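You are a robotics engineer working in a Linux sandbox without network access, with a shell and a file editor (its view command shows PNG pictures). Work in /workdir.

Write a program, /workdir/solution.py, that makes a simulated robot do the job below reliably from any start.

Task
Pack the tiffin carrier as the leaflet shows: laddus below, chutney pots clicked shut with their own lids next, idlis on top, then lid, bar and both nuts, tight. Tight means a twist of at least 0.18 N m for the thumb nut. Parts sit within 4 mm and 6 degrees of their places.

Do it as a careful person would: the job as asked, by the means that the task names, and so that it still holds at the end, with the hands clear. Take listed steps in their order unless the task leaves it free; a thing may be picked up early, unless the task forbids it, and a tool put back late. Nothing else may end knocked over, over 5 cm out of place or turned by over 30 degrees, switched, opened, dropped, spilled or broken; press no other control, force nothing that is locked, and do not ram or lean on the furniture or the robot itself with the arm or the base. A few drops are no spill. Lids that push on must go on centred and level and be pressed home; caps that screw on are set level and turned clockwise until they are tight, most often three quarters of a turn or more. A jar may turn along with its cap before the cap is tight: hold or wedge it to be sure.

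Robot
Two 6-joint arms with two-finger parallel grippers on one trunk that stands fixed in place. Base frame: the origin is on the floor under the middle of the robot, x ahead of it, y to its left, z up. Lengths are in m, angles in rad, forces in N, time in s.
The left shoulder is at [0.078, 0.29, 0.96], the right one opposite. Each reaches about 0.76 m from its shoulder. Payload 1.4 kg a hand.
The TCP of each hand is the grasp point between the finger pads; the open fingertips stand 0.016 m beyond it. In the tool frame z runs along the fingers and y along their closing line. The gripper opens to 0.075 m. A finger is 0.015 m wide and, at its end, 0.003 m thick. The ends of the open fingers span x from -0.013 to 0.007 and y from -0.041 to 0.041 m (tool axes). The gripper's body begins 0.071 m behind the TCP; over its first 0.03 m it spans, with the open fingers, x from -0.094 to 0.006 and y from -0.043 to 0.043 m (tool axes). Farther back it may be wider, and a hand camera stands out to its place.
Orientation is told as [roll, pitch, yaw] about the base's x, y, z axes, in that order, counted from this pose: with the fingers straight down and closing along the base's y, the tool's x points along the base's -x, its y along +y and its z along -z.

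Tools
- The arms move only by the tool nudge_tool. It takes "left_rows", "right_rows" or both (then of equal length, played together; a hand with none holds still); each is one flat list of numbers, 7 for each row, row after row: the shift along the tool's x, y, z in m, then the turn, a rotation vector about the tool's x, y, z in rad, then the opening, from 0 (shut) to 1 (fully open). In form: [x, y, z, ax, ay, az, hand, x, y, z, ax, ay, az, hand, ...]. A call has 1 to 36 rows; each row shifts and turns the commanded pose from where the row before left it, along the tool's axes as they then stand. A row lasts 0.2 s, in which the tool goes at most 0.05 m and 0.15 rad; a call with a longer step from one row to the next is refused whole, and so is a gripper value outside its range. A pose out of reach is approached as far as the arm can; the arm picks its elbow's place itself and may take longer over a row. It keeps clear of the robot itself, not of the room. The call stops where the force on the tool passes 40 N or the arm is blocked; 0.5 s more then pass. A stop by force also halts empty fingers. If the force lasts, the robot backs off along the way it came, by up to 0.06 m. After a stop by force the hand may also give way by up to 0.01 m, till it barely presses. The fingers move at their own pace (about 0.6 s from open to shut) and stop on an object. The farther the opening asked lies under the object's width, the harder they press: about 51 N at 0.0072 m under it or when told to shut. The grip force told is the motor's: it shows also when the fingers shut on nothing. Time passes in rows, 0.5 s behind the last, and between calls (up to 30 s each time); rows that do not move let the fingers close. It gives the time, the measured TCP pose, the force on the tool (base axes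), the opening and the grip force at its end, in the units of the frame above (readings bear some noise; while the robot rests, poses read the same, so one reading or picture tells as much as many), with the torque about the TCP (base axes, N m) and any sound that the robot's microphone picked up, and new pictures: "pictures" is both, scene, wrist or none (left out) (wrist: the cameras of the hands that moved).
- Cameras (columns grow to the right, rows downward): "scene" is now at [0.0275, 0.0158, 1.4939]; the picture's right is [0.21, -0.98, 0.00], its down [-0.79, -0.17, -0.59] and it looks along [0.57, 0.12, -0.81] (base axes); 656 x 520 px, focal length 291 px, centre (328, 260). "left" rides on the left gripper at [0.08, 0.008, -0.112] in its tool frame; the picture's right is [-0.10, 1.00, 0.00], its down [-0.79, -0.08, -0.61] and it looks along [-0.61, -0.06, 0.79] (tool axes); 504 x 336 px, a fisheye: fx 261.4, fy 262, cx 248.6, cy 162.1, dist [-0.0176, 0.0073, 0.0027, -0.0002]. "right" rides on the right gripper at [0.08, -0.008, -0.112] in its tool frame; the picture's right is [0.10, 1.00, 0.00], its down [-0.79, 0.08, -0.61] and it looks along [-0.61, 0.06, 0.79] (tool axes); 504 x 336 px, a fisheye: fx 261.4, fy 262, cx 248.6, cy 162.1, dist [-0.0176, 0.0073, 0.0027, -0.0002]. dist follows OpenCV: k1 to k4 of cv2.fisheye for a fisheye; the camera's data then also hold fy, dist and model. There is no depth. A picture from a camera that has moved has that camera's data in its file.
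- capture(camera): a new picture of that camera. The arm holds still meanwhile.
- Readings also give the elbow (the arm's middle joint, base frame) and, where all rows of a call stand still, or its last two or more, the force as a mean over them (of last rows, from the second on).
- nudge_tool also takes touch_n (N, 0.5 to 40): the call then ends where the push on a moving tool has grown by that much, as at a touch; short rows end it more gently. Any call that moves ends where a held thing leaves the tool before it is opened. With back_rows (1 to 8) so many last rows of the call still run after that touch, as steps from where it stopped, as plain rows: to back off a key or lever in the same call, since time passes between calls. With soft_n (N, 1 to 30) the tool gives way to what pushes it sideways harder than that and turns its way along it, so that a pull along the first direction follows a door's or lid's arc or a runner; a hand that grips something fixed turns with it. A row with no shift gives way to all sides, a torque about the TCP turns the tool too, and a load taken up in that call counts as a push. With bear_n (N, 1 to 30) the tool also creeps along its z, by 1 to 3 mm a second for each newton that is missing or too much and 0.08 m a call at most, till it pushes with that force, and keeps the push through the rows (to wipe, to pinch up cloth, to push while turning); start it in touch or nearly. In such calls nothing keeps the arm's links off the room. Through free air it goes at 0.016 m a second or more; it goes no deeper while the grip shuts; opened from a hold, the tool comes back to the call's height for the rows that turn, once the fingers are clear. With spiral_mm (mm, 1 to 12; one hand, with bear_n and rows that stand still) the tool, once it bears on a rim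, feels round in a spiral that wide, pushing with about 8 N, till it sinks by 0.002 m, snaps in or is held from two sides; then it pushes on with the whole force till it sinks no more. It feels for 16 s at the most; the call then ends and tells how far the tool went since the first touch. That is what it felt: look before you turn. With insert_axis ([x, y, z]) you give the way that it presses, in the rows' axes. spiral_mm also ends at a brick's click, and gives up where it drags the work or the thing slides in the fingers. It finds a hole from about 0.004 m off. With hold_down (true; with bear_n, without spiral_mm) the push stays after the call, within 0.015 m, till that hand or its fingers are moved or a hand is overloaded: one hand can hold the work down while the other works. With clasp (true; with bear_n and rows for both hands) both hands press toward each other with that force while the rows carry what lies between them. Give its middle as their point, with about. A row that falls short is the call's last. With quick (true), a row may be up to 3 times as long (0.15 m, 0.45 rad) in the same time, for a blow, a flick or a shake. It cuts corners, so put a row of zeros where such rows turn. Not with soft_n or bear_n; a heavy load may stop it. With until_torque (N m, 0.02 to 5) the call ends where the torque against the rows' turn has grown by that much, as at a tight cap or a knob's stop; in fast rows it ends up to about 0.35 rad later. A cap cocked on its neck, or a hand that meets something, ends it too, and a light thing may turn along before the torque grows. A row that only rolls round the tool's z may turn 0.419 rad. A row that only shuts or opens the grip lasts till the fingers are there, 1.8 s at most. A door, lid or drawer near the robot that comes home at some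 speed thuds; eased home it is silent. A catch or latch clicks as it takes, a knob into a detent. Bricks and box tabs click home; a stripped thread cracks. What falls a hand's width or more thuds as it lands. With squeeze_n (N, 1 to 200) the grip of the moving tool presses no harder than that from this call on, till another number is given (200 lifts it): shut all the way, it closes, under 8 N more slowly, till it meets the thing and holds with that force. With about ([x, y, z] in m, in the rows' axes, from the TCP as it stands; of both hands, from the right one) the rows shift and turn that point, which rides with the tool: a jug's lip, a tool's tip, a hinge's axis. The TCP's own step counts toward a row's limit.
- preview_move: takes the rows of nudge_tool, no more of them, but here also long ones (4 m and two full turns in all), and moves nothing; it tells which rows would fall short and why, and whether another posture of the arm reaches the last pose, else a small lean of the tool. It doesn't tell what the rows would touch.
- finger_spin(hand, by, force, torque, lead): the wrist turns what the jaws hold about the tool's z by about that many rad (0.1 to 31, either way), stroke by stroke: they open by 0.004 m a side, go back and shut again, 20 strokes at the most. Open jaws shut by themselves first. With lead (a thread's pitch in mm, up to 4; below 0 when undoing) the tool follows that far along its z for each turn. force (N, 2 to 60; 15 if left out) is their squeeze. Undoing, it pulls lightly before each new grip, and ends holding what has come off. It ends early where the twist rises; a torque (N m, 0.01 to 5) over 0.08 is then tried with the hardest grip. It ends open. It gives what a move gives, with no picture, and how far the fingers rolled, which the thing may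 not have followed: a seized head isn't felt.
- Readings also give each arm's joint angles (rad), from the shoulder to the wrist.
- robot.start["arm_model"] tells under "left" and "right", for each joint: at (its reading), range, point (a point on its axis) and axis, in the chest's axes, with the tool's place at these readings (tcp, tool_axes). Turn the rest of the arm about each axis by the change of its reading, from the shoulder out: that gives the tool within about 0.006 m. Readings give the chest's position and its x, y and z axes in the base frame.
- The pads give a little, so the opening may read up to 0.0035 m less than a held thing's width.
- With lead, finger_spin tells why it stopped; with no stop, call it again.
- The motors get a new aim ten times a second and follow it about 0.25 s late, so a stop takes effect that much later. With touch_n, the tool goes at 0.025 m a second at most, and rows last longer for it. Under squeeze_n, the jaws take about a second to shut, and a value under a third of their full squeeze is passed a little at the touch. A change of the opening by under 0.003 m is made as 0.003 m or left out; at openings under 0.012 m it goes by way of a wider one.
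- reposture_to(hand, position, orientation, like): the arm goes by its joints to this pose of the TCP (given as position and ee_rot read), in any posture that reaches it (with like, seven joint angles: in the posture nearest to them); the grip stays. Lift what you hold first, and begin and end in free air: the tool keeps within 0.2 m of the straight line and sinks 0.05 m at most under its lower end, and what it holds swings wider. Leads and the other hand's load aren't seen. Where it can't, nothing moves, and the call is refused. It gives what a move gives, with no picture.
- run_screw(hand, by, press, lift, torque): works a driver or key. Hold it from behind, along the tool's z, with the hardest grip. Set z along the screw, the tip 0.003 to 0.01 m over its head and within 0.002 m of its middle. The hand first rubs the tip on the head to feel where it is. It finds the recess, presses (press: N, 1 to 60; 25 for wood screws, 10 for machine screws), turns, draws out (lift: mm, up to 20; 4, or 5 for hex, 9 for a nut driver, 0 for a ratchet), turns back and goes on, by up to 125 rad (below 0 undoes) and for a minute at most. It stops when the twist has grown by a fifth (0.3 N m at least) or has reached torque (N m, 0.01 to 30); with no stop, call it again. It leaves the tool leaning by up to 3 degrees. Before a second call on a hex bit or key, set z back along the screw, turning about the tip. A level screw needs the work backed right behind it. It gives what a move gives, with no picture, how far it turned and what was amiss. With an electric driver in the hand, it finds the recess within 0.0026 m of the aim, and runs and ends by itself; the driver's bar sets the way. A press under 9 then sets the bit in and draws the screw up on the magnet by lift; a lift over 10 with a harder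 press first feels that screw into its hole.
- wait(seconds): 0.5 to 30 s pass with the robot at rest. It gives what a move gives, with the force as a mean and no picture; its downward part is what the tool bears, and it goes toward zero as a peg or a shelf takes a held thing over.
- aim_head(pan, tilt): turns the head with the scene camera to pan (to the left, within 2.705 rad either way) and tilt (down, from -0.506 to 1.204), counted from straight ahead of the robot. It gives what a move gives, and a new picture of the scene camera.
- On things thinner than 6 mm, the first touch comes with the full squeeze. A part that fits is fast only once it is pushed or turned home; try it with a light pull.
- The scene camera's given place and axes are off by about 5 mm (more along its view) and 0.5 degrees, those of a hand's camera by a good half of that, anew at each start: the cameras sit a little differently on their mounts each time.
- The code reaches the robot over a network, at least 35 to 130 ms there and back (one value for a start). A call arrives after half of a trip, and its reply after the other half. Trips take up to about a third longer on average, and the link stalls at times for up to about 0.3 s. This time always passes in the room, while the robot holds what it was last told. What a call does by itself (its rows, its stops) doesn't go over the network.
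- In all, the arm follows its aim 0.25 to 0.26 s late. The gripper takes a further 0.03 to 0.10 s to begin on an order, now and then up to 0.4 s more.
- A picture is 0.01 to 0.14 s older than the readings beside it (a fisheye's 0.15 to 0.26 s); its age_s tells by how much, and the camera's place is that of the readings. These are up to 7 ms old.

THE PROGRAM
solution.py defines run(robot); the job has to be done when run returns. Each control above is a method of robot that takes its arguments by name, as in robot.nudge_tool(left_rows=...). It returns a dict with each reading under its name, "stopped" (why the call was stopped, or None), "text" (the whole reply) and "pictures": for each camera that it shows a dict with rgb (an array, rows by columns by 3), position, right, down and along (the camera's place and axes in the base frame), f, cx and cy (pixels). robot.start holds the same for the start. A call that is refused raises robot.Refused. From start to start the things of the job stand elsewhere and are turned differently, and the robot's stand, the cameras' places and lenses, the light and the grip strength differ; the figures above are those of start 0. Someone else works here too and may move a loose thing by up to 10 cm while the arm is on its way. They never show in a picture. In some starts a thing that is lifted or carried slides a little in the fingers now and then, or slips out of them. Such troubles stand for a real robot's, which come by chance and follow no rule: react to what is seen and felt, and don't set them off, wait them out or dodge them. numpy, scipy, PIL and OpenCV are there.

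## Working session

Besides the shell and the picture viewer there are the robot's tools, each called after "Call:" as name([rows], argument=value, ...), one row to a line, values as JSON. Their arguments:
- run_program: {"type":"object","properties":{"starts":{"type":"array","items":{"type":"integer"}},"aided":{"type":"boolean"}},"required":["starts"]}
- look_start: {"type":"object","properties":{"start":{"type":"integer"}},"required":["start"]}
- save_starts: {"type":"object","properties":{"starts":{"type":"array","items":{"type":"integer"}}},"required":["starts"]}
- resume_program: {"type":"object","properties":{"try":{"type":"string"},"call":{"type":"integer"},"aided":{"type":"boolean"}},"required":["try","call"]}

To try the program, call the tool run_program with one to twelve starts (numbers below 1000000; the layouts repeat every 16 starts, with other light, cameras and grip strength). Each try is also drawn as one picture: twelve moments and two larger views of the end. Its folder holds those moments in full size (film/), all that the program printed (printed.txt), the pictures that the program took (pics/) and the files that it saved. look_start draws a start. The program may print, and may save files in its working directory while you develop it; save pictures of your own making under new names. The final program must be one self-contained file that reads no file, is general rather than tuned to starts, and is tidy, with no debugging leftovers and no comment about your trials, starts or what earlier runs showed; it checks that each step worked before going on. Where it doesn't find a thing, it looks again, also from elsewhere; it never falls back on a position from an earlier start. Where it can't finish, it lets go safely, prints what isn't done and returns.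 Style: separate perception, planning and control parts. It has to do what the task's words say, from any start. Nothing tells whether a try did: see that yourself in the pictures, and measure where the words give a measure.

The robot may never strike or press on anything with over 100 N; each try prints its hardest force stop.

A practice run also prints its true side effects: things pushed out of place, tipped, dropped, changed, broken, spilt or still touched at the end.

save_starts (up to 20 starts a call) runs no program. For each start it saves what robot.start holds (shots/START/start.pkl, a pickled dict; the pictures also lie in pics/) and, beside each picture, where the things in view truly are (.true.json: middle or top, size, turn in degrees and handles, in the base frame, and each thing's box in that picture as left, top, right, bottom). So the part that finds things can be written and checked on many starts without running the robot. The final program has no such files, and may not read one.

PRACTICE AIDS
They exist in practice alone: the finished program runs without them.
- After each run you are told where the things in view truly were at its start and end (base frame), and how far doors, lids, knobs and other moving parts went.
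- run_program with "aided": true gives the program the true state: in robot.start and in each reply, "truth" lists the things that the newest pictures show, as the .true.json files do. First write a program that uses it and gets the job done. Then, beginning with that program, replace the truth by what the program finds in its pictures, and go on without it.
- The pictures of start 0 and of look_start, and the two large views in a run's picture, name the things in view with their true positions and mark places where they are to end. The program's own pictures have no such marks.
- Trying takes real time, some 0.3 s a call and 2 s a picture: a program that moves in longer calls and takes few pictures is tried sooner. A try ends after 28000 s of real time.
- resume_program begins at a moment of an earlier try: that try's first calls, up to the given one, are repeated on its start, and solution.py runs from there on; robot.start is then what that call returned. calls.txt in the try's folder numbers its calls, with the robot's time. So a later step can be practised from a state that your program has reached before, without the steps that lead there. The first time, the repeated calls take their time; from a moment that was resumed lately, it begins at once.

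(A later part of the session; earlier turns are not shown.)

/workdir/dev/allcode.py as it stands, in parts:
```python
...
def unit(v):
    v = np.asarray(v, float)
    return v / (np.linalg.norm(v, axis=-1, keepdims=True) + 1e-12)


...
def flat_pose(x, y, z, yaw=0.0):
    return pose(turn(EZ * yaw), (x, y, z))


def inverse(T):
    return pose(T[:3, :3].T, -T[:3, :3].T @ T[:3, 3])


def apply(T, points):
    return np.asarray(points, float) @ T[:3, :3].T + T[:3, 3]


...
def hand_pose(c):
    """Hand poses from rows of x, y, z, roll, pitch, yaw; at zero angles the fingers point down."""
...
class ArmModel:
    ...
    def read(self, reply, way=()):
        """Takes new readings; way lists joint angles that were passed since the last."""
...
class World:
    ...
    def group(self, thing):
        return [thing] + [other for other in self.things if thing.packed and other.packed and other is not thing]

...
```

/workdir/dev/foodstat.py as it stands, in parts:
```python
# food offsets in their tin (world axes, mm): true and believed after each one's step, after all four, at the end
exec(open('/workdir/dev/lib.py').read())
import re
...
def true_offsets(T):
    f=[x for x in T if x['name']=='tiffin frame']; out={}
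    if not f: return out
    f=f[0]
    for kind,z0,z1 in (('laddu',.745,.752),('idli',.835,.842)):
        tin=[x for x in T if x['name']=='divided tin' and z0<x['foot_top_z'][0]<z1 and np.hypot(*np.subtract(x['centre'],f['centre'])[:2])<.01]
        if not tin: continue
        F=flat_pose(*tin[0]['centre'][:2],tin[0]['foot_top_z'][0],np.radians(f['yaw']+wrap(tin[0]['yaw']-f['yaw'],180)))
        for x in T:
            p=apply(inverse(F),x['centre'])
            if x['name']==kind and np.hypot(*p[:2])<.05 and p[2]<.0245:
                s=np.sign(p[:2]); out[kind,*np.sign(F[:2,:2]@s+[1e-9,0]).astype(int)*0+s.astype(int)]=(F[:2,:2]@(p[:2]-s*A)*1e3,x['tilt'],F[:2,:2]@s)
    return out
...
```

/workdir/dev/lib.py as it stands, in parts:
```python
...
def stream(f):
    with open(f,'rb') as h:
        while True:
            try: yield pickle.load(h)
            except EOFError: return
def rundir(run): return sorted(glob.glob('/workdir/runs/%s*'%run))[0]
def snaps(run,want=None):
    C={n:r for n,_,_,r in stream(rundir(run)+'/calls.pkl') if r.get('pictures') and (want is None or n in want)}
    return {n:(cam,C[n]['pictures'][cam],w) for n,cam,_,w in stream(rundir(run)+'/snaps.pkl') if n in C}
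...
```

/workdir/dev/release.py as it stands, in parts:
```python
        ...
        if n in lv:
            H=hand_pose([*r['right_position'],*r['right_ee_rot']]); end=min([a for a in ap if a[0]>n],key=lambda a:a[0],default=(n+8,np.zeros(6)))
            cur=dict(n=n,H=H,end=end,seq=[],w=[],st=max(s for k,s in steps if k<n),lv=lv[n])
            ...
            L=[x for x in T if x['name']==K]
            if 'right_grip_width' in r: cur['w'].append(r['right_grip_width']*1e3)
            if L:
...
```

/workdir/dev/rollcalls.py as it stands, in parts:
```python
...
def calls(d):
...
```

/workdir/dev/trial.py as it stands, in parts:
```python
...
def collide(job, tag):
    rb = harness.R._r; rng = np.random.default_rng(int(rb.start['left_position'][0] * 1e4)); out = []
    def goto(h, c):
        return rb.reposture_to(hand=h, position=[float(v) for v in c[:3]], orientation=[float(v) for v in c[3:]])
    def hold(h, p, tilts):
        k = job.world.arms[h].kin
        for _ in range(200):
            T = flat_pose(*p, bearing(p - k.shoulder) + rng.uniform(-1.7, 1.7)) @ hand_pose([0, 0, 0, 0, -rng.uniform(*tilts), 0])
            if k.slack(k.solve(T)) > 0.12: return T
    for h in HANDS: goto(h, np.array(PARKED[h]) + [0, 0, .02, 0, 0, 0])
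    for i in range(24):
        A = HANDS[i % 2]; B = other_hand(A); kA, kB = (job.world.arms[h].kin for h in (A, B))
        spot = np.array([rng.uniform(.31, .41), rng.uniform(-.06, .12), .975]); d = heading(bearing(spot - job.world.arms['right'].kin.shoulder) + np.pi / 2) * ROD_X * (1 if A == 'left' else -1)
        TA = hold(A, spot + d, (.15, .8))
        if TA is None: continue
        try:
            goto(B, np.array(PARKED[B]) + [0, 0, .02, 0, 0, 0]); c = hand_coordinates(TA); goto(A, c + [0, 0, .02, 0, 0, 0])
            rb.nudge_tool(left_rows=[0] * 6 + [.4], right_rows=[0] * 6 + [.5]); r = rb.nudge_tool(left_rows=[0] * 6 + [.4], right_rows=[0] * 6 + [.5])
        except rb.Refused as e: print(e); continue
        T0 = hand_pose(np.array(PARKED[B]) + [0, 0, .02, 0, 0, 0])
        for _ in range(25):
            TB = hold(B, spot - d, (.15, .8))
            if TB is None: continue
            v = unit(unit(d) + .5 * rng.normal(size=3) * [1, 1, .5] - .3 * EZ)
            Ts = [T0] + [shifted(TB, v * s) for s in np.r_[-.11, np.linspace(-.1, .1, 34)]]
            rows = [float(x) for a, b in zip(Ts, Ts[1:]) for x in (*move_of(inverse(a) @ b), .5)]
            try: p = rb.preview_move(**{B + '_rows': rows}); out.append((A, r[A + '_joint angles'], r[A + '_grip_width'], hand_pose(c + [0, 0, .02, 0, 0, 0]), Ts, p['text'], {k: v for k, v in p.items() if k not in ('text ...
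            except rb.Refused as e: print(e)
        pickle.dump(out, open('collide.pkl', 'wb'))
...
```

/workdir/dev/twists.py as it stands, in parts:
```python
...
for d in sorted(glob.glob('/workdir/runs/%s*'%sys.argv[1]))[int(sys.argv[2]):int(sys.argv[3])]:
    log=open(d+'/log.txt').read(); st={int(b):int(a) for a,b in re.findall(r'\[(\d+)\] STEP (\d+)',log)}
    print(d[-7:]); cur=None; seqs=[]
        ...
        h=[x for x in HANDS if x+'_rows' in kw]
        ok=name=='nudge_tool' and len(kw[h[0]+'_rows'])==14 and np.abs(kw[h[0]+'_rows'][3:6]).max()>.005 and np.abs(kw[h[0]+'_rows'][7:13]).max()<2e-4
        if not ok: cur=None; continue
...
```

View /workdir/dev/v.png

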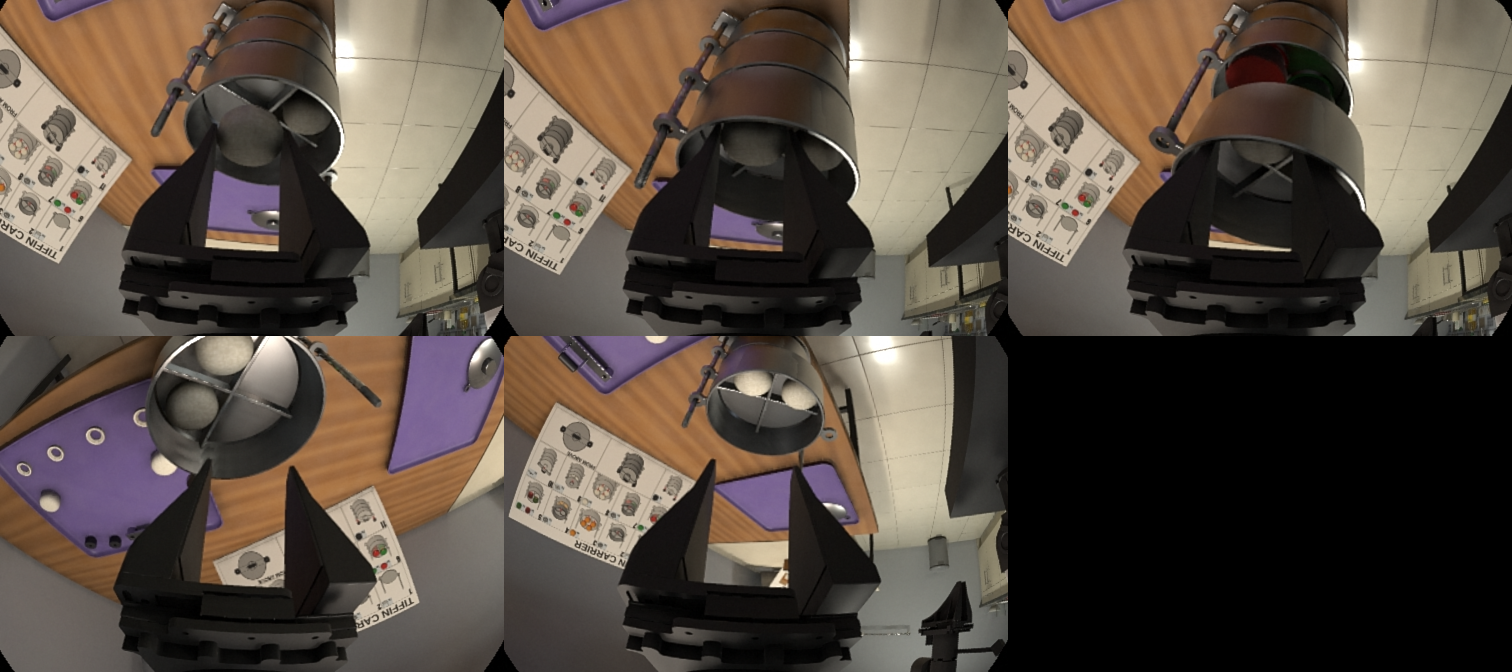

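```bash
cd /workdir && export OMP_NUM_THREADS=1 OPENBLAS_NUM_THREADS=1; cat > dev/wedge.py <<'E'
# each food release: asked/reached opening, grip force, tin tilt and rise, food offset before / after open / after rise
exec(open('/workdir/dev/lib.py').read())
import re
A=.0226
for d in sorted(sum((glob.glob('/workdir/runs/%s*'%r) for r in sys.argv[1:]),[])):
    log=open(d+'/log.txt').read()
    L={int(m.group(1)):(m.group(2),np.array(m.group(3).split(),float)) for m in re.finditer(r'\[(\d+)\]   LEAVE (idli|laddu) \[(.*?)\]',log)}
    AP=[(int(m.group(1)),np.array(m.group(2).split(),float),m.group(3)) for m in re.finditer(r'\[(\d+)\]   APPROVE (?:idli|laddu) \[(.*?)\] (\S+)',log)]
    cur=None
    for n,name,kw,r in stream(d+'/calls.pkl'):
        if n>max(L)+20: break
        T=r.get('truth') or []
        if n in L: cur=[n,L[n],[],None]
        if cur:
            kind=cur[1][0]; tins=[x for x in T if x['name']=='divided tin' and (x['centre'][2]>.85)==(kind=='idli')]
            tcp=np.array(r.get('right_position',[0,0,0]))
            if cur[3] is None: cur[3]=min([x for x in T if x['name']==kind],key=lambda x:np.linalg.norm(np.array(x['centre'])-tcp))['centre']
            tins.sort(key=lambda x:np.linalg.norm(np.subtract(x['centre'],cur[3])))
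            if name=='nudge_tool' and tins:
                tin=tins[0]; F=flat_pose(*tin['centre'][:2],tin['foot_top_z'][0],np.radians(tin['yaw']))
                x=min([x for x in T if x['name']==kind],key=lambda x:np.linalg.norm(np.subtract(x['centre'],cur[3])[:2])); p=apply(inverse(F),x['centre'])
                off=F[:2,:2]@(p[:2]-np.sign(p[:2])*A); H=hand_pose([*r['right_position'],*r['right_ee_rot']]); y=unit(H[:2,1]); off=np.array([off@[y[1],-y[0]],off@y])*1e3
                if len(kw['right_rows'])>7: cur[2].append('%s%.1f/%.1f f%.1f t%d z%d (%.1f,%.1f,%.0f)'%('R' if len(kw['right_rows'])>14 else 'o',kw['right_rows'][6]*75,r['right_grip_width']*1e3,r['right_grasp_force'],tin['tilt'],round((tin['foot_top_z'][0]-(.839 if kind=='idli' else .749))*1e3),*off,p[2]*1e3))
            if name=='capture':
                ap=next((a for a in AP if a[0]>=n),None)
                print(d[-2:],kind[0],cur[0],'h%.0f'%cur[1][1][2],' | '.join(cur[2]),'est %.1f %s'%(np.hypot(*ap[1][:2]),ap[2])); cur=None
E
timeout 250 python3 dev/wedge.py 036 > /tmp/wedge.txt; grep " i " /tmp/wedge.txt | cut -c1-200
```

```text
12 i 420 h5 R0.0/36.6 f2.2 t0 z0 (-1.0,1.3,21) | o42.9/42.3 f0.0 t0 z0 (-0.2,2.1,17) | R42.9/42.5 f0.1 t0 z0 (-0.2,2.1,17) est 1.8 0.85
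12 i 446 h5 R0.0/35.0 f7.2 t0 z0 (-1.2,-1.7,22) | o42.9/43.0 f0.0 t0 z0 (-1.2,-1.7,17) | R42.9/43.0 f0.1 t0 z0 (-1.2,-1.6,17) est 0.5 0.81
12 i 469 h5 R0.0/35.4 f6.1 t0 z0 (-0.5,1.0,21) | o42.9/43.3 f0.1 t0 z0 (-0.5,1.0,17) | R42.9/43.3 f0.1 t0 z0 (-0.5,1.0,17) est 1.1 0.88
12 i 488 h8 R0.0/35.4 f5.1 t0 z0 (-2.4,0.5,25) | o42.9/43.3 f0.1 t0 z0 (-2.4,0.5,17) | R42.9/43.3 f0.1 t0 z0 (-2.4,0.5,17) est 1.0 0.80
14 i 437 h5 R0.0/35.5 f3.5 t0 z0 (-0.7,1.0,21) | o42.9/42.3 f0.1 t0 z0 (-0.7,1.0,17) | R42.9/42.5 f0.0 t0 z0 (-0.7,1.0,17) est 1.0 0.89
14 i 460 h6 R0.0/35.5 f5.3 t0 z0 (-1.4,-0.0,23) | o42.9/42.3 f0.1 t0 z0 (-1.4,-0.0,17) | R42.9/42.5 f0.2 t0 z0 (-1.4,-0.0,17) est 0.4 0.89
14 i 481 h5 R0.0/35.0 f7.1 t0 z0 (-2.2,-0.6,22) | o42.9/43.0 f0.2 t0 z0 (-2.2,-0.6,17) | R42.9/43.0 f0.1 t0 z0 (-2.2,-0.6,17) est 0.5 0.60
14 i 502 h5 R0.0/34.5 f7.1 t0 z0 (-0.1,0.2,22) | o42.9/42.5 f0.0 t0 z0 (-0.1,0.2,17) | R42.9/42.5 f0.2 t0 z0 (-0.1,0.2,17) est 5.5 0.58
14 i 542 h6 R0.0/34.7 f6.5 t0 z0 (-0.8,-1.5,24) | o42.9/42.7 f0.1 t0 z0 (0.2,-1.3,17) | R42.9/42.7 f0.0 t0 z0 (0.2,-1.3,17) est 4.4 0.60
21 i 390 h4 R0.0/34.6 f7.0 t0 z0 (-0.2,0.1,22) | o42.9/42.6 f0.1 t0 z0 (-1.1,-0.4,17) | R42.9/42.6 f0.2 t0 z0 (-0.8,0.9,17) est 0.3 0.70
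21 i 418 h4 R0.0/35.4 f7.2 t0 z0 (-1.1,0.5,21) | o42.9/43.4 f0.1 t0 z0 (-1.1,0.5,17) | R42.9/43.4 f0.1 t0 z0 (-1.1,0.5,17) est 0.3 0.88
21 i 444 h6 R0.0/34.7 f7.0 t0 z0 (-1.2,0.2,23) | o42.9/42.9 f0.1 t0 z0 (-1.2,0.2,17) | R42.9/42.9 f0.0 t0 z0 (-1.2,0.2,17) est 2.7 0.67
21 i 467 h5 R0.0/35.5 f4.5 t0 z0 (-1.2,0.2,21) | o42.9/42.6 f0.1 t0 z0 (-1.2,0.2,17) | R42.9/42.6 f0.1 t0 z0 (-1.2,0.2,17) est 2.2 0.88
23 i 390 h5 R0.0/35.9 f4.1 t0 z0 (-0.1,0.1,22) | o42.9/42.9 f0.1 t0 z0 (0.4,1.4,17) | R42.9/42.9 f0.1 t0 z0 (0.4,1.4,17) est 0.5 0.81
23 i 412 h6 R0.0/34.7 f7.0 t0 z0 (-0.6,-0.7,21) | o42.9/42.9 f0.1 t0 z0 (-0.6,-0.7,17) | R42.9/42.9 f0.0 t0 z0 (-0.6,-0.7,17) est 0.8 0.81
23 i 431 h5 R0.0/35.5 f5.4 t0 z0 (-1.0,0.2,22) | o42.9/42.5 f0.0 t0 z0 (-1.0,0.2,17) | R42.9/42.5 f0.0 t0 z0 (-1.0,0.2,17) est 0.8 0.67
23 i 459 h5 R0.0/35.1 f6.7 t0 z0 (-2.1,-0.7,23) | o42.9/43.3 f0.0 t0 z0 (-2.1,-0.7,17) | R42.9/43.3 f0.1 t0 z0 (-2.1,-0.7,17) est 0.4 0.72
32 i 396 h6 R0.0/35.7 f4.7 t0 z0 (-1.0,1.1,22) | o42.9/42.8 f0.1 t0 z0 (-0.0,0.6,17) | R42.9/42.8 f0.1 t0 z0 (-0.0,0.6,17) est 1.6 0.80
32 i 418 h8 R0.0/35.4 f3.9 t0 z0 (0.4,1.4,25) | o42.9/42.5 f0.0 t0 z0 (0.4,1.4,17) | R42.9/42.5 f0.1 t0 z0 (0.4,1.4,17) est 0.6 0.53
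32 i 442 h6 R0.0/37.1 f2.4 t0 z0 (-0.0,-0.4,23) | o42.9/42.8 f0.1 t0 z0 (-0.0,-0.4,17) | R42.9/42.8 f0.0 t0 z0 (-0.0,-0.4,17) est 4.0 0.62
32 i 462 h5 R0.0/35.0 f4.7 t0 z0 (-4.1,0.1,24) | o42.9/42.8 f0.0 t0 z0 (-4.1,0.1,17) | R42.9/42.8 f0.1 t0 z0 (-4.1,0.1,17) est 4.4 0.55
32 i 491 h8 R0.0/35.0 f5.4 t0 z0 (-1.0,-1.1,25) | o42.9/43.2 f0.0 t0 z0 (-1.0,-1.1,17) | R42.9/43.2 f0.2 t0 z0 (-1.0,-1.1,17) est 0.8 0.87
34 i 374 h5 R0.0/35.4 f5.2 t0 z0 (-1.4,0.2,23) | o42.9/42.5 f0.1 t0 z0 (-1.0,1.6,17) | R42.9/42.5 f0.0 t0 z0 (-1.0,1.6,17) est 1.7 0.81
34 i 394 h5 R0.0/35.4 f6.1 t0 z0 (-0.1,-0.1,22) | o42.9/43.2 f0.0 t0 z0 (-1.0,0.4,17) | R42.9/43.2 f0.0 t0 z0 (-0.1,-0.1,17) est 1.0 0.78
34 i 414 h6 R0.0/35.4 f5.7 t0 z0 (0.2,-1.1,23) | o42.9/43.2 f0.0 t0 z0 (1.2,-0.8,17) | R42.9/43.2 f0.1 t0 z0 (1.2,-0.8,17) est 3.5 0.61
34 i 436 h5 R0.0/35.0 f6.7 t0 z0 (-0.1,-0.1,22) | o42.9/42.8 f0.1 t0 z0 (-0.1,-0.1,17) | R42.9/42.8 f0.1 t0 z0 (-0.1,-0.1,17) est 1.6 0.88
38 i 426 h5 R0.0/35.7 f3.9 t0 z0 (-0.6,1.4,22) | o42.9/42.4 f0.1 t0 z0 (-1.9,2.9,17) | R42.9/42.6 f0.1 t0 z0 (-1.9,2.9,17) est 1.9 0.81
38 i 458 h5 R0.0/35.5 f4.2 t0 z0 (-2.5,0.4,23) | o42.9/42.2 f0.1 t0 z0 (-2.5,0.4,17) | R42.9/42.4 f0.1 t0 z0 (-2.5,0.4,17) est 1.6 0.89
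38 i 479 h6 R0.0/35.7 f4.6 t0 z0 (0.7,-0.3,24) | o42.9/42.6 f0.1 t0 z0 (0.7,-0.3,17) | R42.9/42.6 f0.0 t0 z0 (0.7,-0.3,17) est 1.6 0.89
38 i 502 h7 R0.0/35.3 f7.0 t0 z0 (-0.5,-0.6,24) | o42.9/43.3 f0.1 t0 z0 (-0.5,-0.6,17) | R42.9/43.3 f0.0 t0 z0 (-0.5,-0.6,17) est 0.9 0.84
40 i 399 h5 R0.0/35.3 f5.1 t0 z0 (-3.0,1.3,22) | o42.9/42.6 f0.0 t0 z0 (-2.1,1.8,17) | R42.9/42.6 f0.0 t0 z0 (-1.7,3.1,17) est 2.4 0.89
40 i 423 h6 R0.0/35.0 f6.4 t0 z0 (-1.6,-0.7,23) | o42.9/42.9 f0.1 t0 z0 (-1.1,0.2,17) | R42.9/42.9 f0.0 t0 z0 (-1.1,0.2,17) est 1.0 0.89
40 i 443 h5 R0.0/34.6 f6.9 t0 z0 (-1.9,-0.9,22) | o42.9/42.6 f0.0 t0 z0 (-2.1,0.1,17) | R42.9/42.6 f0.0 t0 z0 (-2.1,0.1,17) est 0.1 0.85
40 i 465 h6 R0.0/35.3 f5.0 t0 z0 (-0.2,-2.4,23) | o42.9/42.6 f0.1 t0 z0 (-0.2,-2.4,17) | R42.9/42.6 f0.0 t0 z0 (-0.2,-2.4,17) est 2.4 0.76
44 i 412 h6 R0.0/35.5 f5.5 t0 z0 (-1.0,-0.7,24) | o42.9/42.5 f0.0 t0 z0 (-0.5,0.6,17) | R42.9/42.5 f0.0 t0 z0 (-0.5,0.6,17) est 0.4 0.81
44 i 435 h5 R0.0/35.0 f6.8 t0 z0 (-1.1,0.5,22) | o42.9/43.0 f0.2 t0 z0 (-1.1,0.5,17) | R42.9/43.0 f0.1 t0 z0 (-1.7,-0.3,17) est 0.6 0.89
44 i 456 h6 R0.0/36.5 f2.5 t0 z0 (-2.3,-1.0,23) | o42.9/42.5 f0.0 t0 z0 (-1.3,-1.1,17) | R42.9/42.5 f0.1 t0 z0 (-1.3,-1.1,17) est 2.0 0.80
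44 i 477 h8 R0.0/35.0 f6.6 t0 z0 (-2.1,1.0,25) | o42.9/43.0 f0.1 t0 z0 (-2.1,1.0,17) | R42.9/43.0 f0.0 t0 z0 (-2.1,1.0,17) est 0.3 0.80
46 i 429 h5 R0.0/35.7 f5.4 t0 z0 (0.2,-0.9,22) | o42.9/42.6 f0.1 t0 z0 (0.2,-0.9,17) | R42.9/42.6 f0.1 t0 z0 (0.2,-0.9,17) est 0.5 0.89
46 i 451 h5 R0.0/34.8 f6.5 t0 z0 (-0.9,-0.1,22) | o42.9/42.9 f0.1 t0 z0 (-0.9,-0.1,17) | R42.9/42.9 f0.1 t0 z0 (-0.9,-0.1,17) est 0.7 0.90
46 i 470 h5 R0.0/35.7 f4.4 t0 z0 (-1.1,-0.8,21) | o42.9/42.6 f0.1 t0 z0 (-1.2,-1.8,17) | R42.9/42.6 f0.0 t0 z0 (-1.2,-1.8,17) est 1.2 0.72
46 i 490 h5 R0.0/35.1 f6.3 t0 z0 (-0.1,0.1,21) | o42.9/42.9 f0.0 t0 z0 (-0.1,0.1,17) | R42.9/42.9 f0.1 t0 z0 (-0.1,0.1,17) est 5.6 0.58
46 i 529 h5 R0.0/35.1 f6.1 t0 z0 (-3.1,-1.2,22) | o42.9/42.9 f0.0 t0 z0 (-4.1,-1.1,17) | R42.9/42.9 f0.1 t0 z0 (-4.1,-1.1,17) est 4.1 0.60
48 i 447 h9 R0.0/35.9 f5.3 t0 z0 (-2.0,0.6,26) | o42.9/42.7 f0.1 t0 z0 (-0.3,-0.9,17) | R42.9/42.9 f0.1 t0 z0 (-0.3,-1.0,17) est 0.7 0.85
48 i 476 h4 R0.0/35.2 f5.4 t0 z0 (2.5,-1.3,18) | o42.9/42.5 f0.1 t6 z-3 (1.5,-1.6,23) | R42.9/42.5 f0.0 t5 z41 (1.5,-1.6,22) est 0.8 0.59
48 i 508 h6 R0.0/35.2 f4.9 t0 z3 (-1.9,-0.1,23) | o42.9/43.3 f0.2 t0 z3 (-1.9,-1.1,17) | R42.9/43.3 f0.1 t0 z3 (-1.9,-1.1,17) est 1.1 0.80
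48 i 530 h9 R0.0/35.9 f4.3 t0 z3 (1.1,-0.1,27) | o42.9/42.9 f0.1 t0 z3 (1.1,0.9,17) | R42.9/42.9 f0.0 t0 z3 (1.1,0.9,17) est 0.8 0.63
61 i 468 h8 R0.0/36.0 f6.5 t0 z0 (-1.9,0.1,26) | o42.9/43.2 f0.1 t0 z0 (-0.6,-0.6,17) | R42.9/43.2 f0.0 t0 z0 (-0.6,-0.6,17) est 0.5 0.89
61 i 494 h8 R0.0/35.1 f6.6 t0 z0 (1.0,1.2,26) | o42.9/43.2 f0.1 t0 z0 (2.0,1.0,17) | R42.9/43.2 f0.1 t0 z0 (2.0,1.0,17) est 1.2 0.77
61 i 511 h5 R0.0/36.6 f1.6 t0 z0 (0.2,-0.4,22) | o42.9/42.6 f0.1 t0 z0 (0.2,-0.4,17) | R42.9/42.6 f0.0 t0 z0 (0.2,-0.4,17) est 4.8 0.50
61 i 548 h4 R0.0/35.1 f6.3 t0 z0 (0.1,0.2,21) | o42.9/43.2 f0.0 t0 z0 (-0.7,-0.4,17) | R42.9/43.2 f0.1 t0 z0 (-0.7,-0.4,17) est 0.6 0.75
```

```bash
cd /workdir && grep -n "class Laddu" -A48 src/c_parts.py; grep -n "def leeway" -A14 src/f_plan.py; grep -n "def best_goal" -B32 -A14 src/f_plan.py
```

```text
223:class Laddu(Part):
224-    name, radius, height, face, colour = "laddu", LADDU_R, 2 * LADDU_R, LADDU_R, "orange"
225-    width, squeeze, leeway, drops = 2 * LADDU_R, SOFT_SQUEEZE, 0.006, (0.001, 0.004)
226-    plays = (0.0022, 0.0028, 0.004, 0.007)
227-
228-    def holds(self):
229-        return upright_pinches(LADDU_R, 0.003, rolls=(-0.1, 0.0, 0.1))
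230-
231-    def outline(self, eye):
232-        return [rounded(eye, LADDU_R, 2 * LADDU_R, "orange", 32)]
233-
234-    def cans(self):
235-        return [(0, 0, 0, LADDU_R * r, 0, LADDU_R * (1 + h)) for r, h in ((1, 0.4), (0.85, 0.75), (0.55, 1))]
236-
237-
238-class Idli(Part):
239-    name, radius, height, face, colour = "idli", IDLI_R, IDLI_H, IDLI_H / 2, "white"
240-    width, squeeze, drops, plays = 2 * IDLI_R, SOFT_SQUEEZE, (0.005, 0.008), (0.004, 0.005, 0.007)
241-
242-    def holds(self):
243-        return upright_pinches(IDLI_H / 2, 0.003, rolls=(-0.14, 0.0, 0.14))
244-
245-    def outline(self, eye):
246-        return [rounded(eye, IDLI_R, IDLI_H, "pale", 30, 2.3)]
247-
248-    def cans(self):
249-        return [(0, 0, 0, IDLI_R, 0, 0.7 * IDLI_H), (0, 0, 0, 0.75 * IDLI_R, 0, IDLI_H)]
250-
251-
252-class Pot(Part):
253-    radius, height, face = POT_R, POT_H, POT_H / 2
254-    width, squeeze, spare = 2 * POT_R, LIGHT_SQUEEZE, 0.012
255-
256-    def __init__(self, colour):
257-        self.name, self.colour = colour + " pot", colour
258-
259-    def holds(self):
260-        return upright_pinches(POT_H - 0.008, 0.005)
261-
262-    def outline(self, eye):
263-        a = bearing(eye)
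264-        return [ring(EZ * POT_H, POT_R, self.colour, 32, (a + 1.1, a + 2 * np.pi - 1.1)),
265-                ring(EZ * 0.0, POT_FOOT, self.colour, 12, (a - 1.35, a + 1.35))]
266-
267-
268-class Cap(Part):
269-    radius, height, face = CAP_R, CAP_H, CAP_H / 2
270-    width, squeeze, spare = 2 * CAP_R, LIGHT_SQUEEZE, 0.011
271-
292:    def leeway(self, hand, part):
293-        """How much farther than usual the fingers have room to open, where they are about to leave a part."""
294-        T, cans = self.world.arms[hand].tool()[None], self.obstacles(hand)
295-        return max((more for more in np.arange(part.leeway, 0.0, -0.001)
296-                    if self.room(hand, T, part.width + part.release + more, cans)[0][0] > 0.001), default=0.0)
297-
298-    def best_push(self, hand, top, without):
299-        """The pose of the shut hand that has its fingertips' corner on a point, to push it down."""
300-        leans, yaws = [-0.2, -0.3, -0.5, -0.6, -0.7], np.arange(24) * np.pi / 12
301-        T = hand_pose(grid(*top[:, None], [0], leans, yaws)) @ pose(p=-FINGERTIP[0])
302-        return T[self.ease(hand, T, 0.0, self.obstacles(hand, without), HOVER).argmax()]
303-
304-    def holds_round(self, hand, nut, opening):
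305-        """For each lean of the hand: its holds on a nut, turned step by step, and at which of them it has room."""
306-        place, cans = nut.pose[:3, 3], self.obstacles(hand, [nut])
321-        for holds, fit in self.holds_round(hand, nut, opening):
322-            runs = ndimage.label(fit)[0]
323-            longest = np.flatnonzero(runs == np.bincount(runs, fit).argmax())
324-            steps = min(len(longest) - 1, round(most / STROKE_STEP)) * fit.any()
325-            strokes.append((holds[longest[(len(longest) + steps) // 2]], steps * STROKE_STEP))
326-        hold, angle = max(strokes, key=lambda stroke: min(stroke[1], 2.5))
327-        if angle < 0.4:
328-            raise Setback(f"the {hand} hand has no room to turn the nut")
329-        return hold, angle
330-
331-    def steadying_hold(self, hand, nut, opening, away_from):
332-        """The hold on a nut that leaves the most room for the other arm, upright over another place."""
333-        holds = np.vstack([holds[fit] for holds, fit in self.holds_round(hand, nut, opening)])
334-        if len(holds) == 0:
335-            raise Setback(f"the {hand} hand has no room to hold the nut")
336-        arm, other = self.world.arms[hand], self.world.arms[other_hand(hand)]
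337-        q = arm.solve(nut.pose @ holds)
338-        spheres = with_berth(np.concatenate([carried(nut.pose @ holds, hand_spheres(opening)), arm.link_spheres(q)], 1))
339-        offsets, along = (spheres[..., :3] - away_from) * [1, 1, 0], unit((other.kin.shoulder - away_from) * [1, 1, 0])
340-        offsets -= np.maximum(offsets @ along, 0)[..., None] * along
341-        widths = np.interp(spheres[..., 2] - away_from[2], [0.0, 0.06], [0.02, 0.07])
342-        room = (np.linalg.norm(offsets, axis=-1) - spheres[..., 3] - widths).min(-1)
343-        return holds[(room + 0.03 * np.minimum(arm.kin.slack(q), 0.35)).argmax()]
344-
345-    def sight_of_rod(self, goal, holds):
346-        """How well the camera shows a rod from these holds, as a gap in m. It is to look away from the carrier
347-        and from the robot, so that the tip stands out against the table, and a new way at each try."""
348-        views = -(goal.pose @ holds)[:, :3, 0]
349-        outward = views @ goal.pose[:3, :2] @ unit(goal.offset[:2, 3])
350-        used = sum(views @ view > 0.94 for view in self.rod_views)
351-        return 0.008 * np.minimum(outward, 0.5) + 0.014 * np.minimum(views[:, 0], 0.2) - 0.005 * used
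352-
353:    def best_goal(self, hand, thing, goals):
354-        """The goal for a held thing, and its turn there, that suit the hand best."""
355-        hold = inverse(thing.pose)
356-        ease = np.array([self.goal_ease(hand, thing.part, goal, hold[None])[:, 0] for goal in goals])
357-        if isinstance(thing.part, Nut) and goals[0].base:
358-            ease += self.sight_of_rod(goals[0], thing.part.turns() @ hold)
359-        i, j = np.unravel_index(ease.argmax(), ease.shape)
360-        return goals[i].moved(thing.part.turns()[j])
361-
362-
```

```bash
cd /workdir && export OMP_NUM_THREADS=1 OPENBLAS_NUM_THREADS=1; (timeout 200 python3 dev/lidtilt.py 036 > /tmp/lt.txt &); python3 dev/phase.py 036_start38 22 26 | cut -c1-130 | awk 'BEGIN{p=""} {k=$5$6$7$8$9$10$11$12$13; if (k!=p || $2 ~ /!|wind/) print; p=k}' | tail -60; grep " l " /tmp/wedge.txt | cut -c1-170 | awk '{print}' | head -50
```

```text
662 rrelaxS  x1    0.0 [2, 1, 2] [403.7 -46. ] F[401. -58.] y-55 t000000
738 rpinch   x1  148.9 [2, 1, 1] [403.7 -46. ] F[401. -58.] y-55 t000000
807 rrelaxS  x1  354.0 [2, 1, 1] [404. -46.] F[401. -58.] y-55 t000000
833 rspin    x1  430.9 [1, 1, 3] [403.3 -45.7] F[401. -58.] y-55 t000011
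834 rrelaxS  x1  432.0 [0, 1, 3] [403.3 -45.7] F[401. -58.] y-55 t000011
842 rpinch   x1  447.2 [0, 2, 3] [403.3 -45.7] F[401. -58.] y-55 t000011
843 rspin!   x1  448.7 [1, 3, 4] [403.  -45.3] F[401. -58.] y-55 t000011
845 rrelaxS  x1  450.5 [1, 3, 4] [402.7 -45. ] F[401. -58.] y-55 t000011
846 ropen    x1  451.8 [2, 3, 4] [402.7 -45. ] F[401. -58.] y-55 t000011
854 rpinch   x1  465.8 [2, 3, 5] [402.3 -45. ] F[401. -58.] y-55 t000011
855 rmoveS   x1  470.6 [2, 3, 4] [403. -45.] F[401. -58.] y-55 t000000
865 rpinch   x1  488.4 [3, 4, 5] [403. -45.] F[401. -58.] y-55 t000000
904 rspin!   x1  596.8 [3, 4, 5] [403. -45.] F[401. -58.] y-55 t000000
934 lpinch   x1  647.2 [3, 5, 5] [403. -45.] F[401. -58.] y-55 t000000
936 rwindS   x27 676.5 [4, 5, 6] [402.3 -44.7] F[401. -58.] y-56 t000000
985 rwindS   x15 718.8 [5, 7, 7] [402.3 -45.3] F[400. -59.] y-56 t000000
1000 rrelaxS  x1  719.6 [5, 7, 7] [402.3 -45. ] F[400. -59.] y-56 t000000
1028 rpinch   x1  762.7 [7, 8, 9] [402.7 -44.7] F[402. -59.] y-55 t000000
1056 lpinch   x1  828.0 [7, 8, 9] [402.7 -44.7] F[401. -59.] y-55 t000000
1057 lwindS   x16 844.8 [7, 8, 9] [402.7 -45. ] F[401. -59.] y-55 t000000
1098 lpinch   x1  882.8 [7, 8, 8] [402.7 -45. ] F[401. -59.] y-55 t000000
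1100 rwindS   x3  887.2 [7, 8, 8] [402.7 -45. ] F[401. -59.] y-56 t000000
1107 free     x5  910.7 []  F[401. -59.] y-56 t000000
12 l 144 h1 R0.0/33.0 f4.3 t0 z0 (0.2,1.1,23) | o40.1/39.1 f0.1 t0 z0 (0.5,0.2,23) | o37.1/36.0 f0.0 t0 z0 (0.2,1.1,23) | R37.1/36.0 f0.0 t0 z0 (0.2,1.1,23) | o40.1/40.1 
12 l 169 h2 R0.0/33.0 f4.0 t0 z0 (1.4,-0.3,25) | o43.1/43.0 f0.1 t0 z0 (1.4,-0.3,23) | R43.1/43.0 f0.0 t0 z0 (1.4,-0.3,23) est 0.7 0.72
12 l 189 h2 R0.0/33.0 f4.5 t0 z0 (0.5,-0.2,25) | o44.1/43.9 f0.0 t0 z0 (0.5,-0.2,23) | R44.1/43.9 f0.0 t0 z0 (0.5,-0.2,23) est 0.6 0.96
12 l 212 h1 R0.0/33.5 f2.5 t0 z0 (0.3,1.0,23) | o41.1/41.5 f0.1 t0 z0 (1.1,0.4,23) | R41.1/41.5 f0.0 t0 z0 (1.1,0.4,23) est 1.9 1.00
14 l 132 h1 R0.0/33.5 f3.0 t0 z0 (0.4,1.1,23) | o41.1/41.5 f0.1 t0 z0 (2.0,0.2,23) | R41.1/41.5 f0.2 t0 z0 (2.0,0.2,23) est 1.8 0.95
14 l 154 h0 R0.0/33.2 f4.1 t0 z0 (0.2,0.7,23) | o42.1/42.2 f0.1 t0 z0 (1.2,0.6,23) | R42.1/42.2 f0.0 t0 z0 (1.2,0.6,23) est 0.8 0.69
14 l 175 h4 R0.0/32.6 f6.6 t0 z0 (1.0,-0.6,26) | o44.1/44.5 f0.0 t0 z0 (1.0,-0.6,23) | R44.1/44.5 f0.0 t0 z0 (1.0,-0.6,23) est 1.7 0.91
14 l 196 h2 R0.0/32.6 f6.1 t0 z0 (0.0,0.3,24) | o41.1/40.6 f0.0 t0 z0 (0.8,-0.3,23) | R41.1/40.6 f0.0 t0 z0 (0.8,-0.3,23) est 1.5 0.92
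21 l 131 h1 R0.0/33.6 f2.5 t0 z0 (0.0,-0.4,23) | o40.1/40.3 f0.0 t0 z0 (-0.3,0.1,23) | R40.1/40.5 f0.1 t0 z0 (-0.3,0.1,23) est 0.8 0.95
21 l 153 h1 R0.0/32.6 f5.9 t0 z0 (0.2,-0.2,24) | o43.1/42.7 f0.0 t0 z0 (0.2,-0.2,23) | R43.1/42.7 f0.1 t0 z0 (0.2,-0.2,23) est 0.8 0.78
21 l 174 h4 R0.0/32.8 f5.2 t0 z0 (1.0,-0.5,26) | o44.1/43.8 f0.1 t0 z0 (1.0,-0.5,23) | R44.1/43.8 f0.2 t0 z0 (1.0,-0.5,23) est 1.2 0.91
21 l 192 h1 R0.0/32.8 f5.4 t0 z0 (-0.0,0.3,23) | o41.1/40.8 f0.1 t0 z0 (-0.0,0.3,23) | R41.1/40.8 f0.0 t0 z0 (0.8,-0.2,23) est 0.3 0.96
23 l 126 h1 R0.0/32.8 f4.6 t0 z0 (0.2,1.4,24) | o44.1/44.1 f0.1 t0 z0 (0.2,1.4,23) | R44.1/44.1 f0.1 t0 z0 (0.2,1.4,23) est 1.3 0.84
23 l 149 h1 R0.0/32.8 f5.2 t0 z0 (-0.3,-1.8,25) | o44.1/43.7 f0.0 t0 z0 (0.3,-0.8,23) | R44.1/43.7 f0.0 t0 z0 (0.3,-0.8,23) est 1.6 1.00
23 l 172 h4 R0.0/32.8 f5.2 t0 z0 (0.9,-0.2,27) | o44.1/43.7 f0.1 t0 z0 (0.9,-0.2,23) | R44.1/43.7 f0.1 t0 z0 (0.9,-0.2,23) est 1.2 0.96
23 l 193 h2 R0.0/32.8 f4.8 t0 z0 (-0.8,0.7,23) | o43.1/42.9 f0.1 t0 z0 (-1.7,-0.6,23) | R43.1/42.9 f0.0 t0 z0 (-0.9,-1.1,23) est 0.0 0.96
32 l 137 h4 R0.0/33.7 f2.6 t0 z0 (1.2,0.8,27) | o44.2/44.5 f0.0 t0 z0 (2.2,0.6,23) | R44.2/44.5 f0.0 t0 z0 (2.2,0.6,23) est 0.7 0.81
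32 l 160 h4 R0.0/32.6 f5.6 t0 z0 (1.0,0.2,26) | o43.1/42.8 f0.1 t0 z0 (1.0,0.2,23) | R43.1/42.8 f0.1 t0 z0 (1.0,0.2,23) est 1.1 0.75
32 l 182 h2 R0.0/33.0 f5.2 t0 z0 (1.2,0.7,25) | o44.1/43.9 f0.2 t0 z0 (1.2,0.7,23) | R44.1/43.9 f0.1 t0 z0 (1.2,0.7,23) est 1.7 0.95
32 l 203 h1 R0.0/33.7 f3.4 t0 z0 (0.2,-0.4,24) | o39.2/39.4 f0.0 t0 z0 (-0.3,0.5,23) | R39.2/39.4 f0.0 t0 z0 (-0.3,0.5,23) est 1.2 1.00
34 l 125 h2 R0.0/33.0 f4.4 t0 z0 (-0.8,-0.7,24) | o44.1/43.9 f0.1 t0 z0 (0.3,1.2,23) | R44.1/43.9 f0.0 t0 z0 (0.3,1.3,23) est 2.1 1.00
34 l 147 h0 R0.0/33.0 f5.0 t0 z0 (0.0,-1.9,23) | o43.1/42.8 f0.0 t0 z0 (0.0,-1.9,23) | R43.1/42.8 f0.0 t0 z0 (0.0,-1.9,23) est 1.6 0.81
34 l 166 h1 R0.0/33.7 f2.5 t0 z0 (-0.7,-1.4,23) | o44.2/44.5 f0.1 t0 z0 (0.3,-1.1,23) | R44.2/44.5 f0.0 t0 z0 (0.3,-1.1,23) est 1.3 0.90
34 l 184 h1 R0.0/32.6 f5.4 t0 z0 (0.3,-1.4,23) | o41.1/40.8 f0.1 t0 z0 (0.3,-1.4,23) | R41.1/40.8 f0.1 t0 z0 (0.3,-1.4,23) est 1.2 0.83
38 l 145 h0 R0.0/33.4 f3.7 t0 z0 (-0.7,-0.0,23) | o42.1/42.2 f0.2 t0 z0 (-0.7,-0.0,23) | R42.1/42.2 f0.1 t0 z0 (-0.7,-0.0,23) est 0.9 1.00
38 l 165 h2 R0.0/32.8 f5.7 t0 z0 (2.4,0.8,25) | o42.1/41.8 f0.0 t0 z0 (2.4,0.8,23) | R42.1/41.8 f0.1 t0 z0 (2.4,0.8,23) est 0.4 0.75
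38 l 186 h1 R0.0/33.6 f3.1 t0 z0 (-0.6,-0.5,23) | o43.1/43.7 f0.1 t0 z0 (-0.6,-0.5,23) | R43.1/43.7 f0.0 t0 z0 (-0.6,-0.5,23) est 0.5 1.00
38 l 211 h1 R0.0/32.8 f5.4 t0 z0 (0.2,-0.7,23) | o41.1/40.7 f0.0 t0 z0 (1.2,-1.1,23) | R41.1/40.7 f0.1 t0 z0 (1.2,-1.1,23) est 2.1 1.00
40 l 149 h1 R0.0/33.4 f3.4 t0 z0 (-1.9,1.2,23) | o42.1/42.2 f0.0 t0 z0 (-0.8,1.3,23) | R42.1/42.6 f0.0 t0 z0 (-0.8,1.3,23) est 1.5 1.00
40 l 171 h0 R0.0/32.7 f6.0 t0 z0 (-0.0,-0.6,23) | o44.1/43.7 f0.0 t0 z0 (-0.0,-0.6,23) | R44.1/43.7 f0.1 t0 z0 (-0.0,-0.6,23) est 1.2 0.72
40 l 192 h1 R0.0/33.4 f3.1 t0 z0 (-0.8,0.8,23) | o44.1/44.5 f0.1 t0 z0 (0.1,0.5,23) | R44.1/44.5 f0.1 t0 z0 (0.1,0.5,23) est 0.7 1.00
40 l 214 h1 R0.0/32.7 f5.9 t0 z0 (-1.2,0.3,23) | o40.1/39.5 f0.0 t0 z0 (-0.2,0.5,23) | R40.1/39.5 f0.0 t0 z0 (-0.2,0.5,23) est 0.7 0.95
44 l 150 h1 R0.0/33.0 f4.4 t0 z0 (0.3,1.5,23) | o39.1/39.0 f0.1 t0 z0 (0.3,1.5,23) | R39.1/39.0 f0.0 t0 z0 (0.3,1.5,23) est 1.7 0.95
44 l 167 h2 R0.0/33.5 f2.8 t0 z0 (-1.1,-1.1,25) | o43.1/43.5 f0.0 t0 z0 (-1.1,-1.1,23) | R43.1/43.5 f0.1 t0 z0 (-1.1,-1.1,23) est 2.1 0.72
44 l 185 h5 R0.0/32.8 f5.3 t0 z0 (-0.5,-0.6,27) | o44.1/43.7 f0.1 t0 z0 (-0.5,-0.6,23) | R44.1/43.7 f0.1 t0 z0 (-0.5,-0.6,23) est 0.7 0.89
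44 l 216 h1 R0.0/33.5 f2.9 t0 z0 (-0.8,0.8,23) | o42.1/42.5 f0.2 t0 z0 (0.0,0.3,23) | R42.1/42.5 f0.2 t0 z0 (0.0,0.3,23) est 0.5 0.96
46 l 152 h1 R0.0/32.8 f4.3 t0 z0 (-0.4,0.6,23) | o39.1/38.9 f0.0 t0 z0 (0.5,1.0,23) | R39.1/38.9 f0.0 t0 z0 (0.5,1.0,23) est 1.3 1.00
46 l 174 h1 R0.0/33.3 f2.9 t0 z0 (1.1,0.2,24) | o44.1/44.4 f0.1 t0 z0 (1.1,0.2,23) | R44.1/44.4 f0.0 t0 z0 (1.1,0.2,23) est 0.6 0.53
46 l 194 h4 R0.0/33.1 f4.3 t0 z0 (0.1,0.7,26) | o44.1/44.1 f0.0 t0 z0 (0.1,0.7,23) | R44.1/44.1 f0.0 t0 z0 (0.1,0.7,23) est 0.4 0.80
46 l 215 h1 R0.0/32.5 f6.4 t0 z0 (0.2,-1.3,23) | o41.1/41.5 f0.0 t0 z0 (0.2,-1.3,23) | R41.1/41.5 f0.0 t0 z0 (0.2,-1.3,23) est 1.1 0.68
48 l 138 h1 R0.0/33.7 f2.3 t0 z0 (2.0,0.2,25) | o38.2/38.5 f0.1 t0 z0 (2.0,0.2,23) | R38.2/38.5 f0.1 t0 z0 (2.0,0.2,23) est 0.8 0.81
48 l 162 h1 R0.0/32.8 f6.0 t0 z0 (-1.0,-1.0,25) | o44.1/43.8 f0.0 t0 z0 (-1.0,-1.0,23) | R44.1/43.8 f0.0 t0 z0 (-1.0,-1.0,23) est 2.0 0.72
48 l 190 h1 R0.0/33.0 f5.3 t0 z0 (0.9,-0.2,23) | o44.1/43.8 f0.0 t0 z0 (0.9,-0.2,23) | R44.1/44.0 f0.1 t0 z0 (0.9,-0.2,23) est 0.6 1.00
48 l 217 h2 R0.0/33.0 f5.1 t0 z0 (-1.4,0.3,24) | o41.1/40.9 f0.1 t0 z0 (-1.9,1.1,23) | R41.1/40.9 f0.0 t0 z0 (-1.9,1.1,23) est 1.3 0.95
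61 l 134 h2 R0.0/33.0 f4.4 t0 z0 (0.7,-1.2,24) | o43.1/42.9 f0.1 t0 z0 (1.3,0.1,23) | R43.1/42.9 f0.1 t0 z0 (1.3,0.1,23) est 2.2 1.00
61 l 159 h1 R0.0/33.6 f2.8 t0 z0 (-1.5,-0.5,23) | o42.1/42.6 f0.1 t0 z0 (-0.7,-1.2,23) | R42.1/42.6 f0.1 t0 z0 (-0.7,-1.2,23) est 0.5 0.88
61 l 180 h4 R0.0/33.3 f3.9 t0 z0 (-0.6,-2.4,26) | o44.1/44.4 f0.0 t0 z0 (-0.6,-2.4,23) | R44.1/44.4 f0.0 t0 z0 (-0.6,-2.4,23) est 2.4 0.91
61 l 204 h4 R0.0/33.9 f2.6 t0 z0 (1.3,-0.3,25) | o44.4/44.7 f0.0 t0 z0 (1.3,-0.3,23) | R44.4/44.7 f0.0 t0 z0 (0.3,-0.3,23) est 1.3 0.79
61 l 224 h0 R0.0/33.0 f5.3 t0 z0 (-0.7,-1.2,23) | o40.1/39.9 f0.0 t0 z0 (-1.5,-0.5,23) | R40.1/39.9 f0.0 t0 z0 (-1.5,-0.5,23) est 0.4 0.88
```

```bash
cd /workdir && sed -n 1,75p src/c_parts.py | grep -n "class Part" -A32; sleep 45; cat /tmp/lt.txt
```

```text
036_start12  -38 21: l0 b0 L- R- ( 0.0, 0.0) | 22: l0 b0 L- R- ( 0.5, 0.2) | 23: l0 b0 L- R- ( 1.0, 1.0) | 24: l0 b0 L- R- (-0.0, 0.0) | 25: l0 b0 L- R- (-0.3, 0.0)
036_start14  -42 21: l0 b0 L- R- ( 0.0, 0.0) | 22: l0 b0 L- R- ( 0.3, 0.0) | 23: l0 b0 L- R- (-0.5, 1.0) | 24: l0 b0 L- R- ( 0.0, 0.5) | 25: l0 b0 L- R- (-0.0, 0.0)
036_start21  129 21: l0 b0 L- R- (-0.0, 0.3) | 22: l0 b0 L- R- ( 0.0, 0.0) | 23: l0 b0 L- R- ( 0.0,-0.3) | 24: l0 b0 L- R- ( 0.0, 0.0) | 25: l0 b0 L- R- (-0.1, 0.5)
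036_start23  -44 21: l0 b0 L- R- ( 0.0, 0.0) | 22: l0 b0 L- R- ( 0.7,-0.2) | 23: l0 b0 L- R- ( 0.3,-0.2) | 24: l0 b0 L- R- (-0.2, 0.0) | 25: l0 b0 L- R- (-0.2,-0.2)
036_start32  -44 21: l0 b0 L- R- ( 0.0, 0.0) | 22: l0 b0 L- R- ( 1.0, 0.5) | 23: l0 b0 L- R- (-0.7,-0.5) | 24: l0 b0 L- R- ( 0.0, 0.0) | 25: l0 b0 L- R- ( 0.0, 0.5)
036_start34  -48 21: l0 b0 L- R- ( 0.3, 0.2) | 22: l0 b0 L- R- ( 0.0, 0.7) | 23: l0 b0 L- R- (-0.3,-0.2) | 24: l0 b0 L- R- ( 0.0, 0.0) | 25: l0 b0 L- R- (-0.0, 0.3)
036_start38  -56 21: l0 b0 L- R- ( 0.0, 0.0) | 22: l0 b0 L- R- ( 0.0, 0.0) | 23: l0 b0 L- R- (-0.5, 0.8) | 24: l0 b0 L- R- ( 0.0, 0.0) | 25: l0 b0 L- R- (-0.4, 0.8)
036_start40  -45 21: l0 b0 L- R- ( 0.3,-0.0) | 22: l0 b0 L- R- ( 0.7,-0.0) | 23: l0 b0 L- R- (-0.5,-1.0) | 24: l0 b0 L- R- (-0.2, 0.0) | 25: l0 b0 L- R- ( 1.3, 0.5)
036_start44  -41 21: l0 b0 L- R- ( 0.3, 0.2) | 22: l0 b0 L- R- ( 0.0, 0.8) | 23: l0 b0 L- R- (-0.2, 0.0) | 24: l0 b0 L- R- ( 0.0, 0.0) | 25: l0 b0 L- R- ( 0.2, 0.2)
036_start46  -43 21: l0 b0 L- R- ( 0.0, 0.0) | 22: l0 b0 L- R- ( 0.0, 0.0) | 23: l0 b0 L- R- (-0.0, 0.5) | 24: l0 b0 L- R- ( 0.0, 1.0) | 25: l0 b0 L- R- (-0.8,-0.7)
036_start48  -65 
036_start61  -34 21: l0 b0 L- R- ( 0.0, 0.0) | 22: l0 b0 L- R- (-1.0, 0.0) | 23: l0 b0 L- R- ( 0.7, 0.8) | 24: l0 b0 L- R- ( 0.0, 0.0) | 25: l0 b0 L- R- (-0.0, 0.0)
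```

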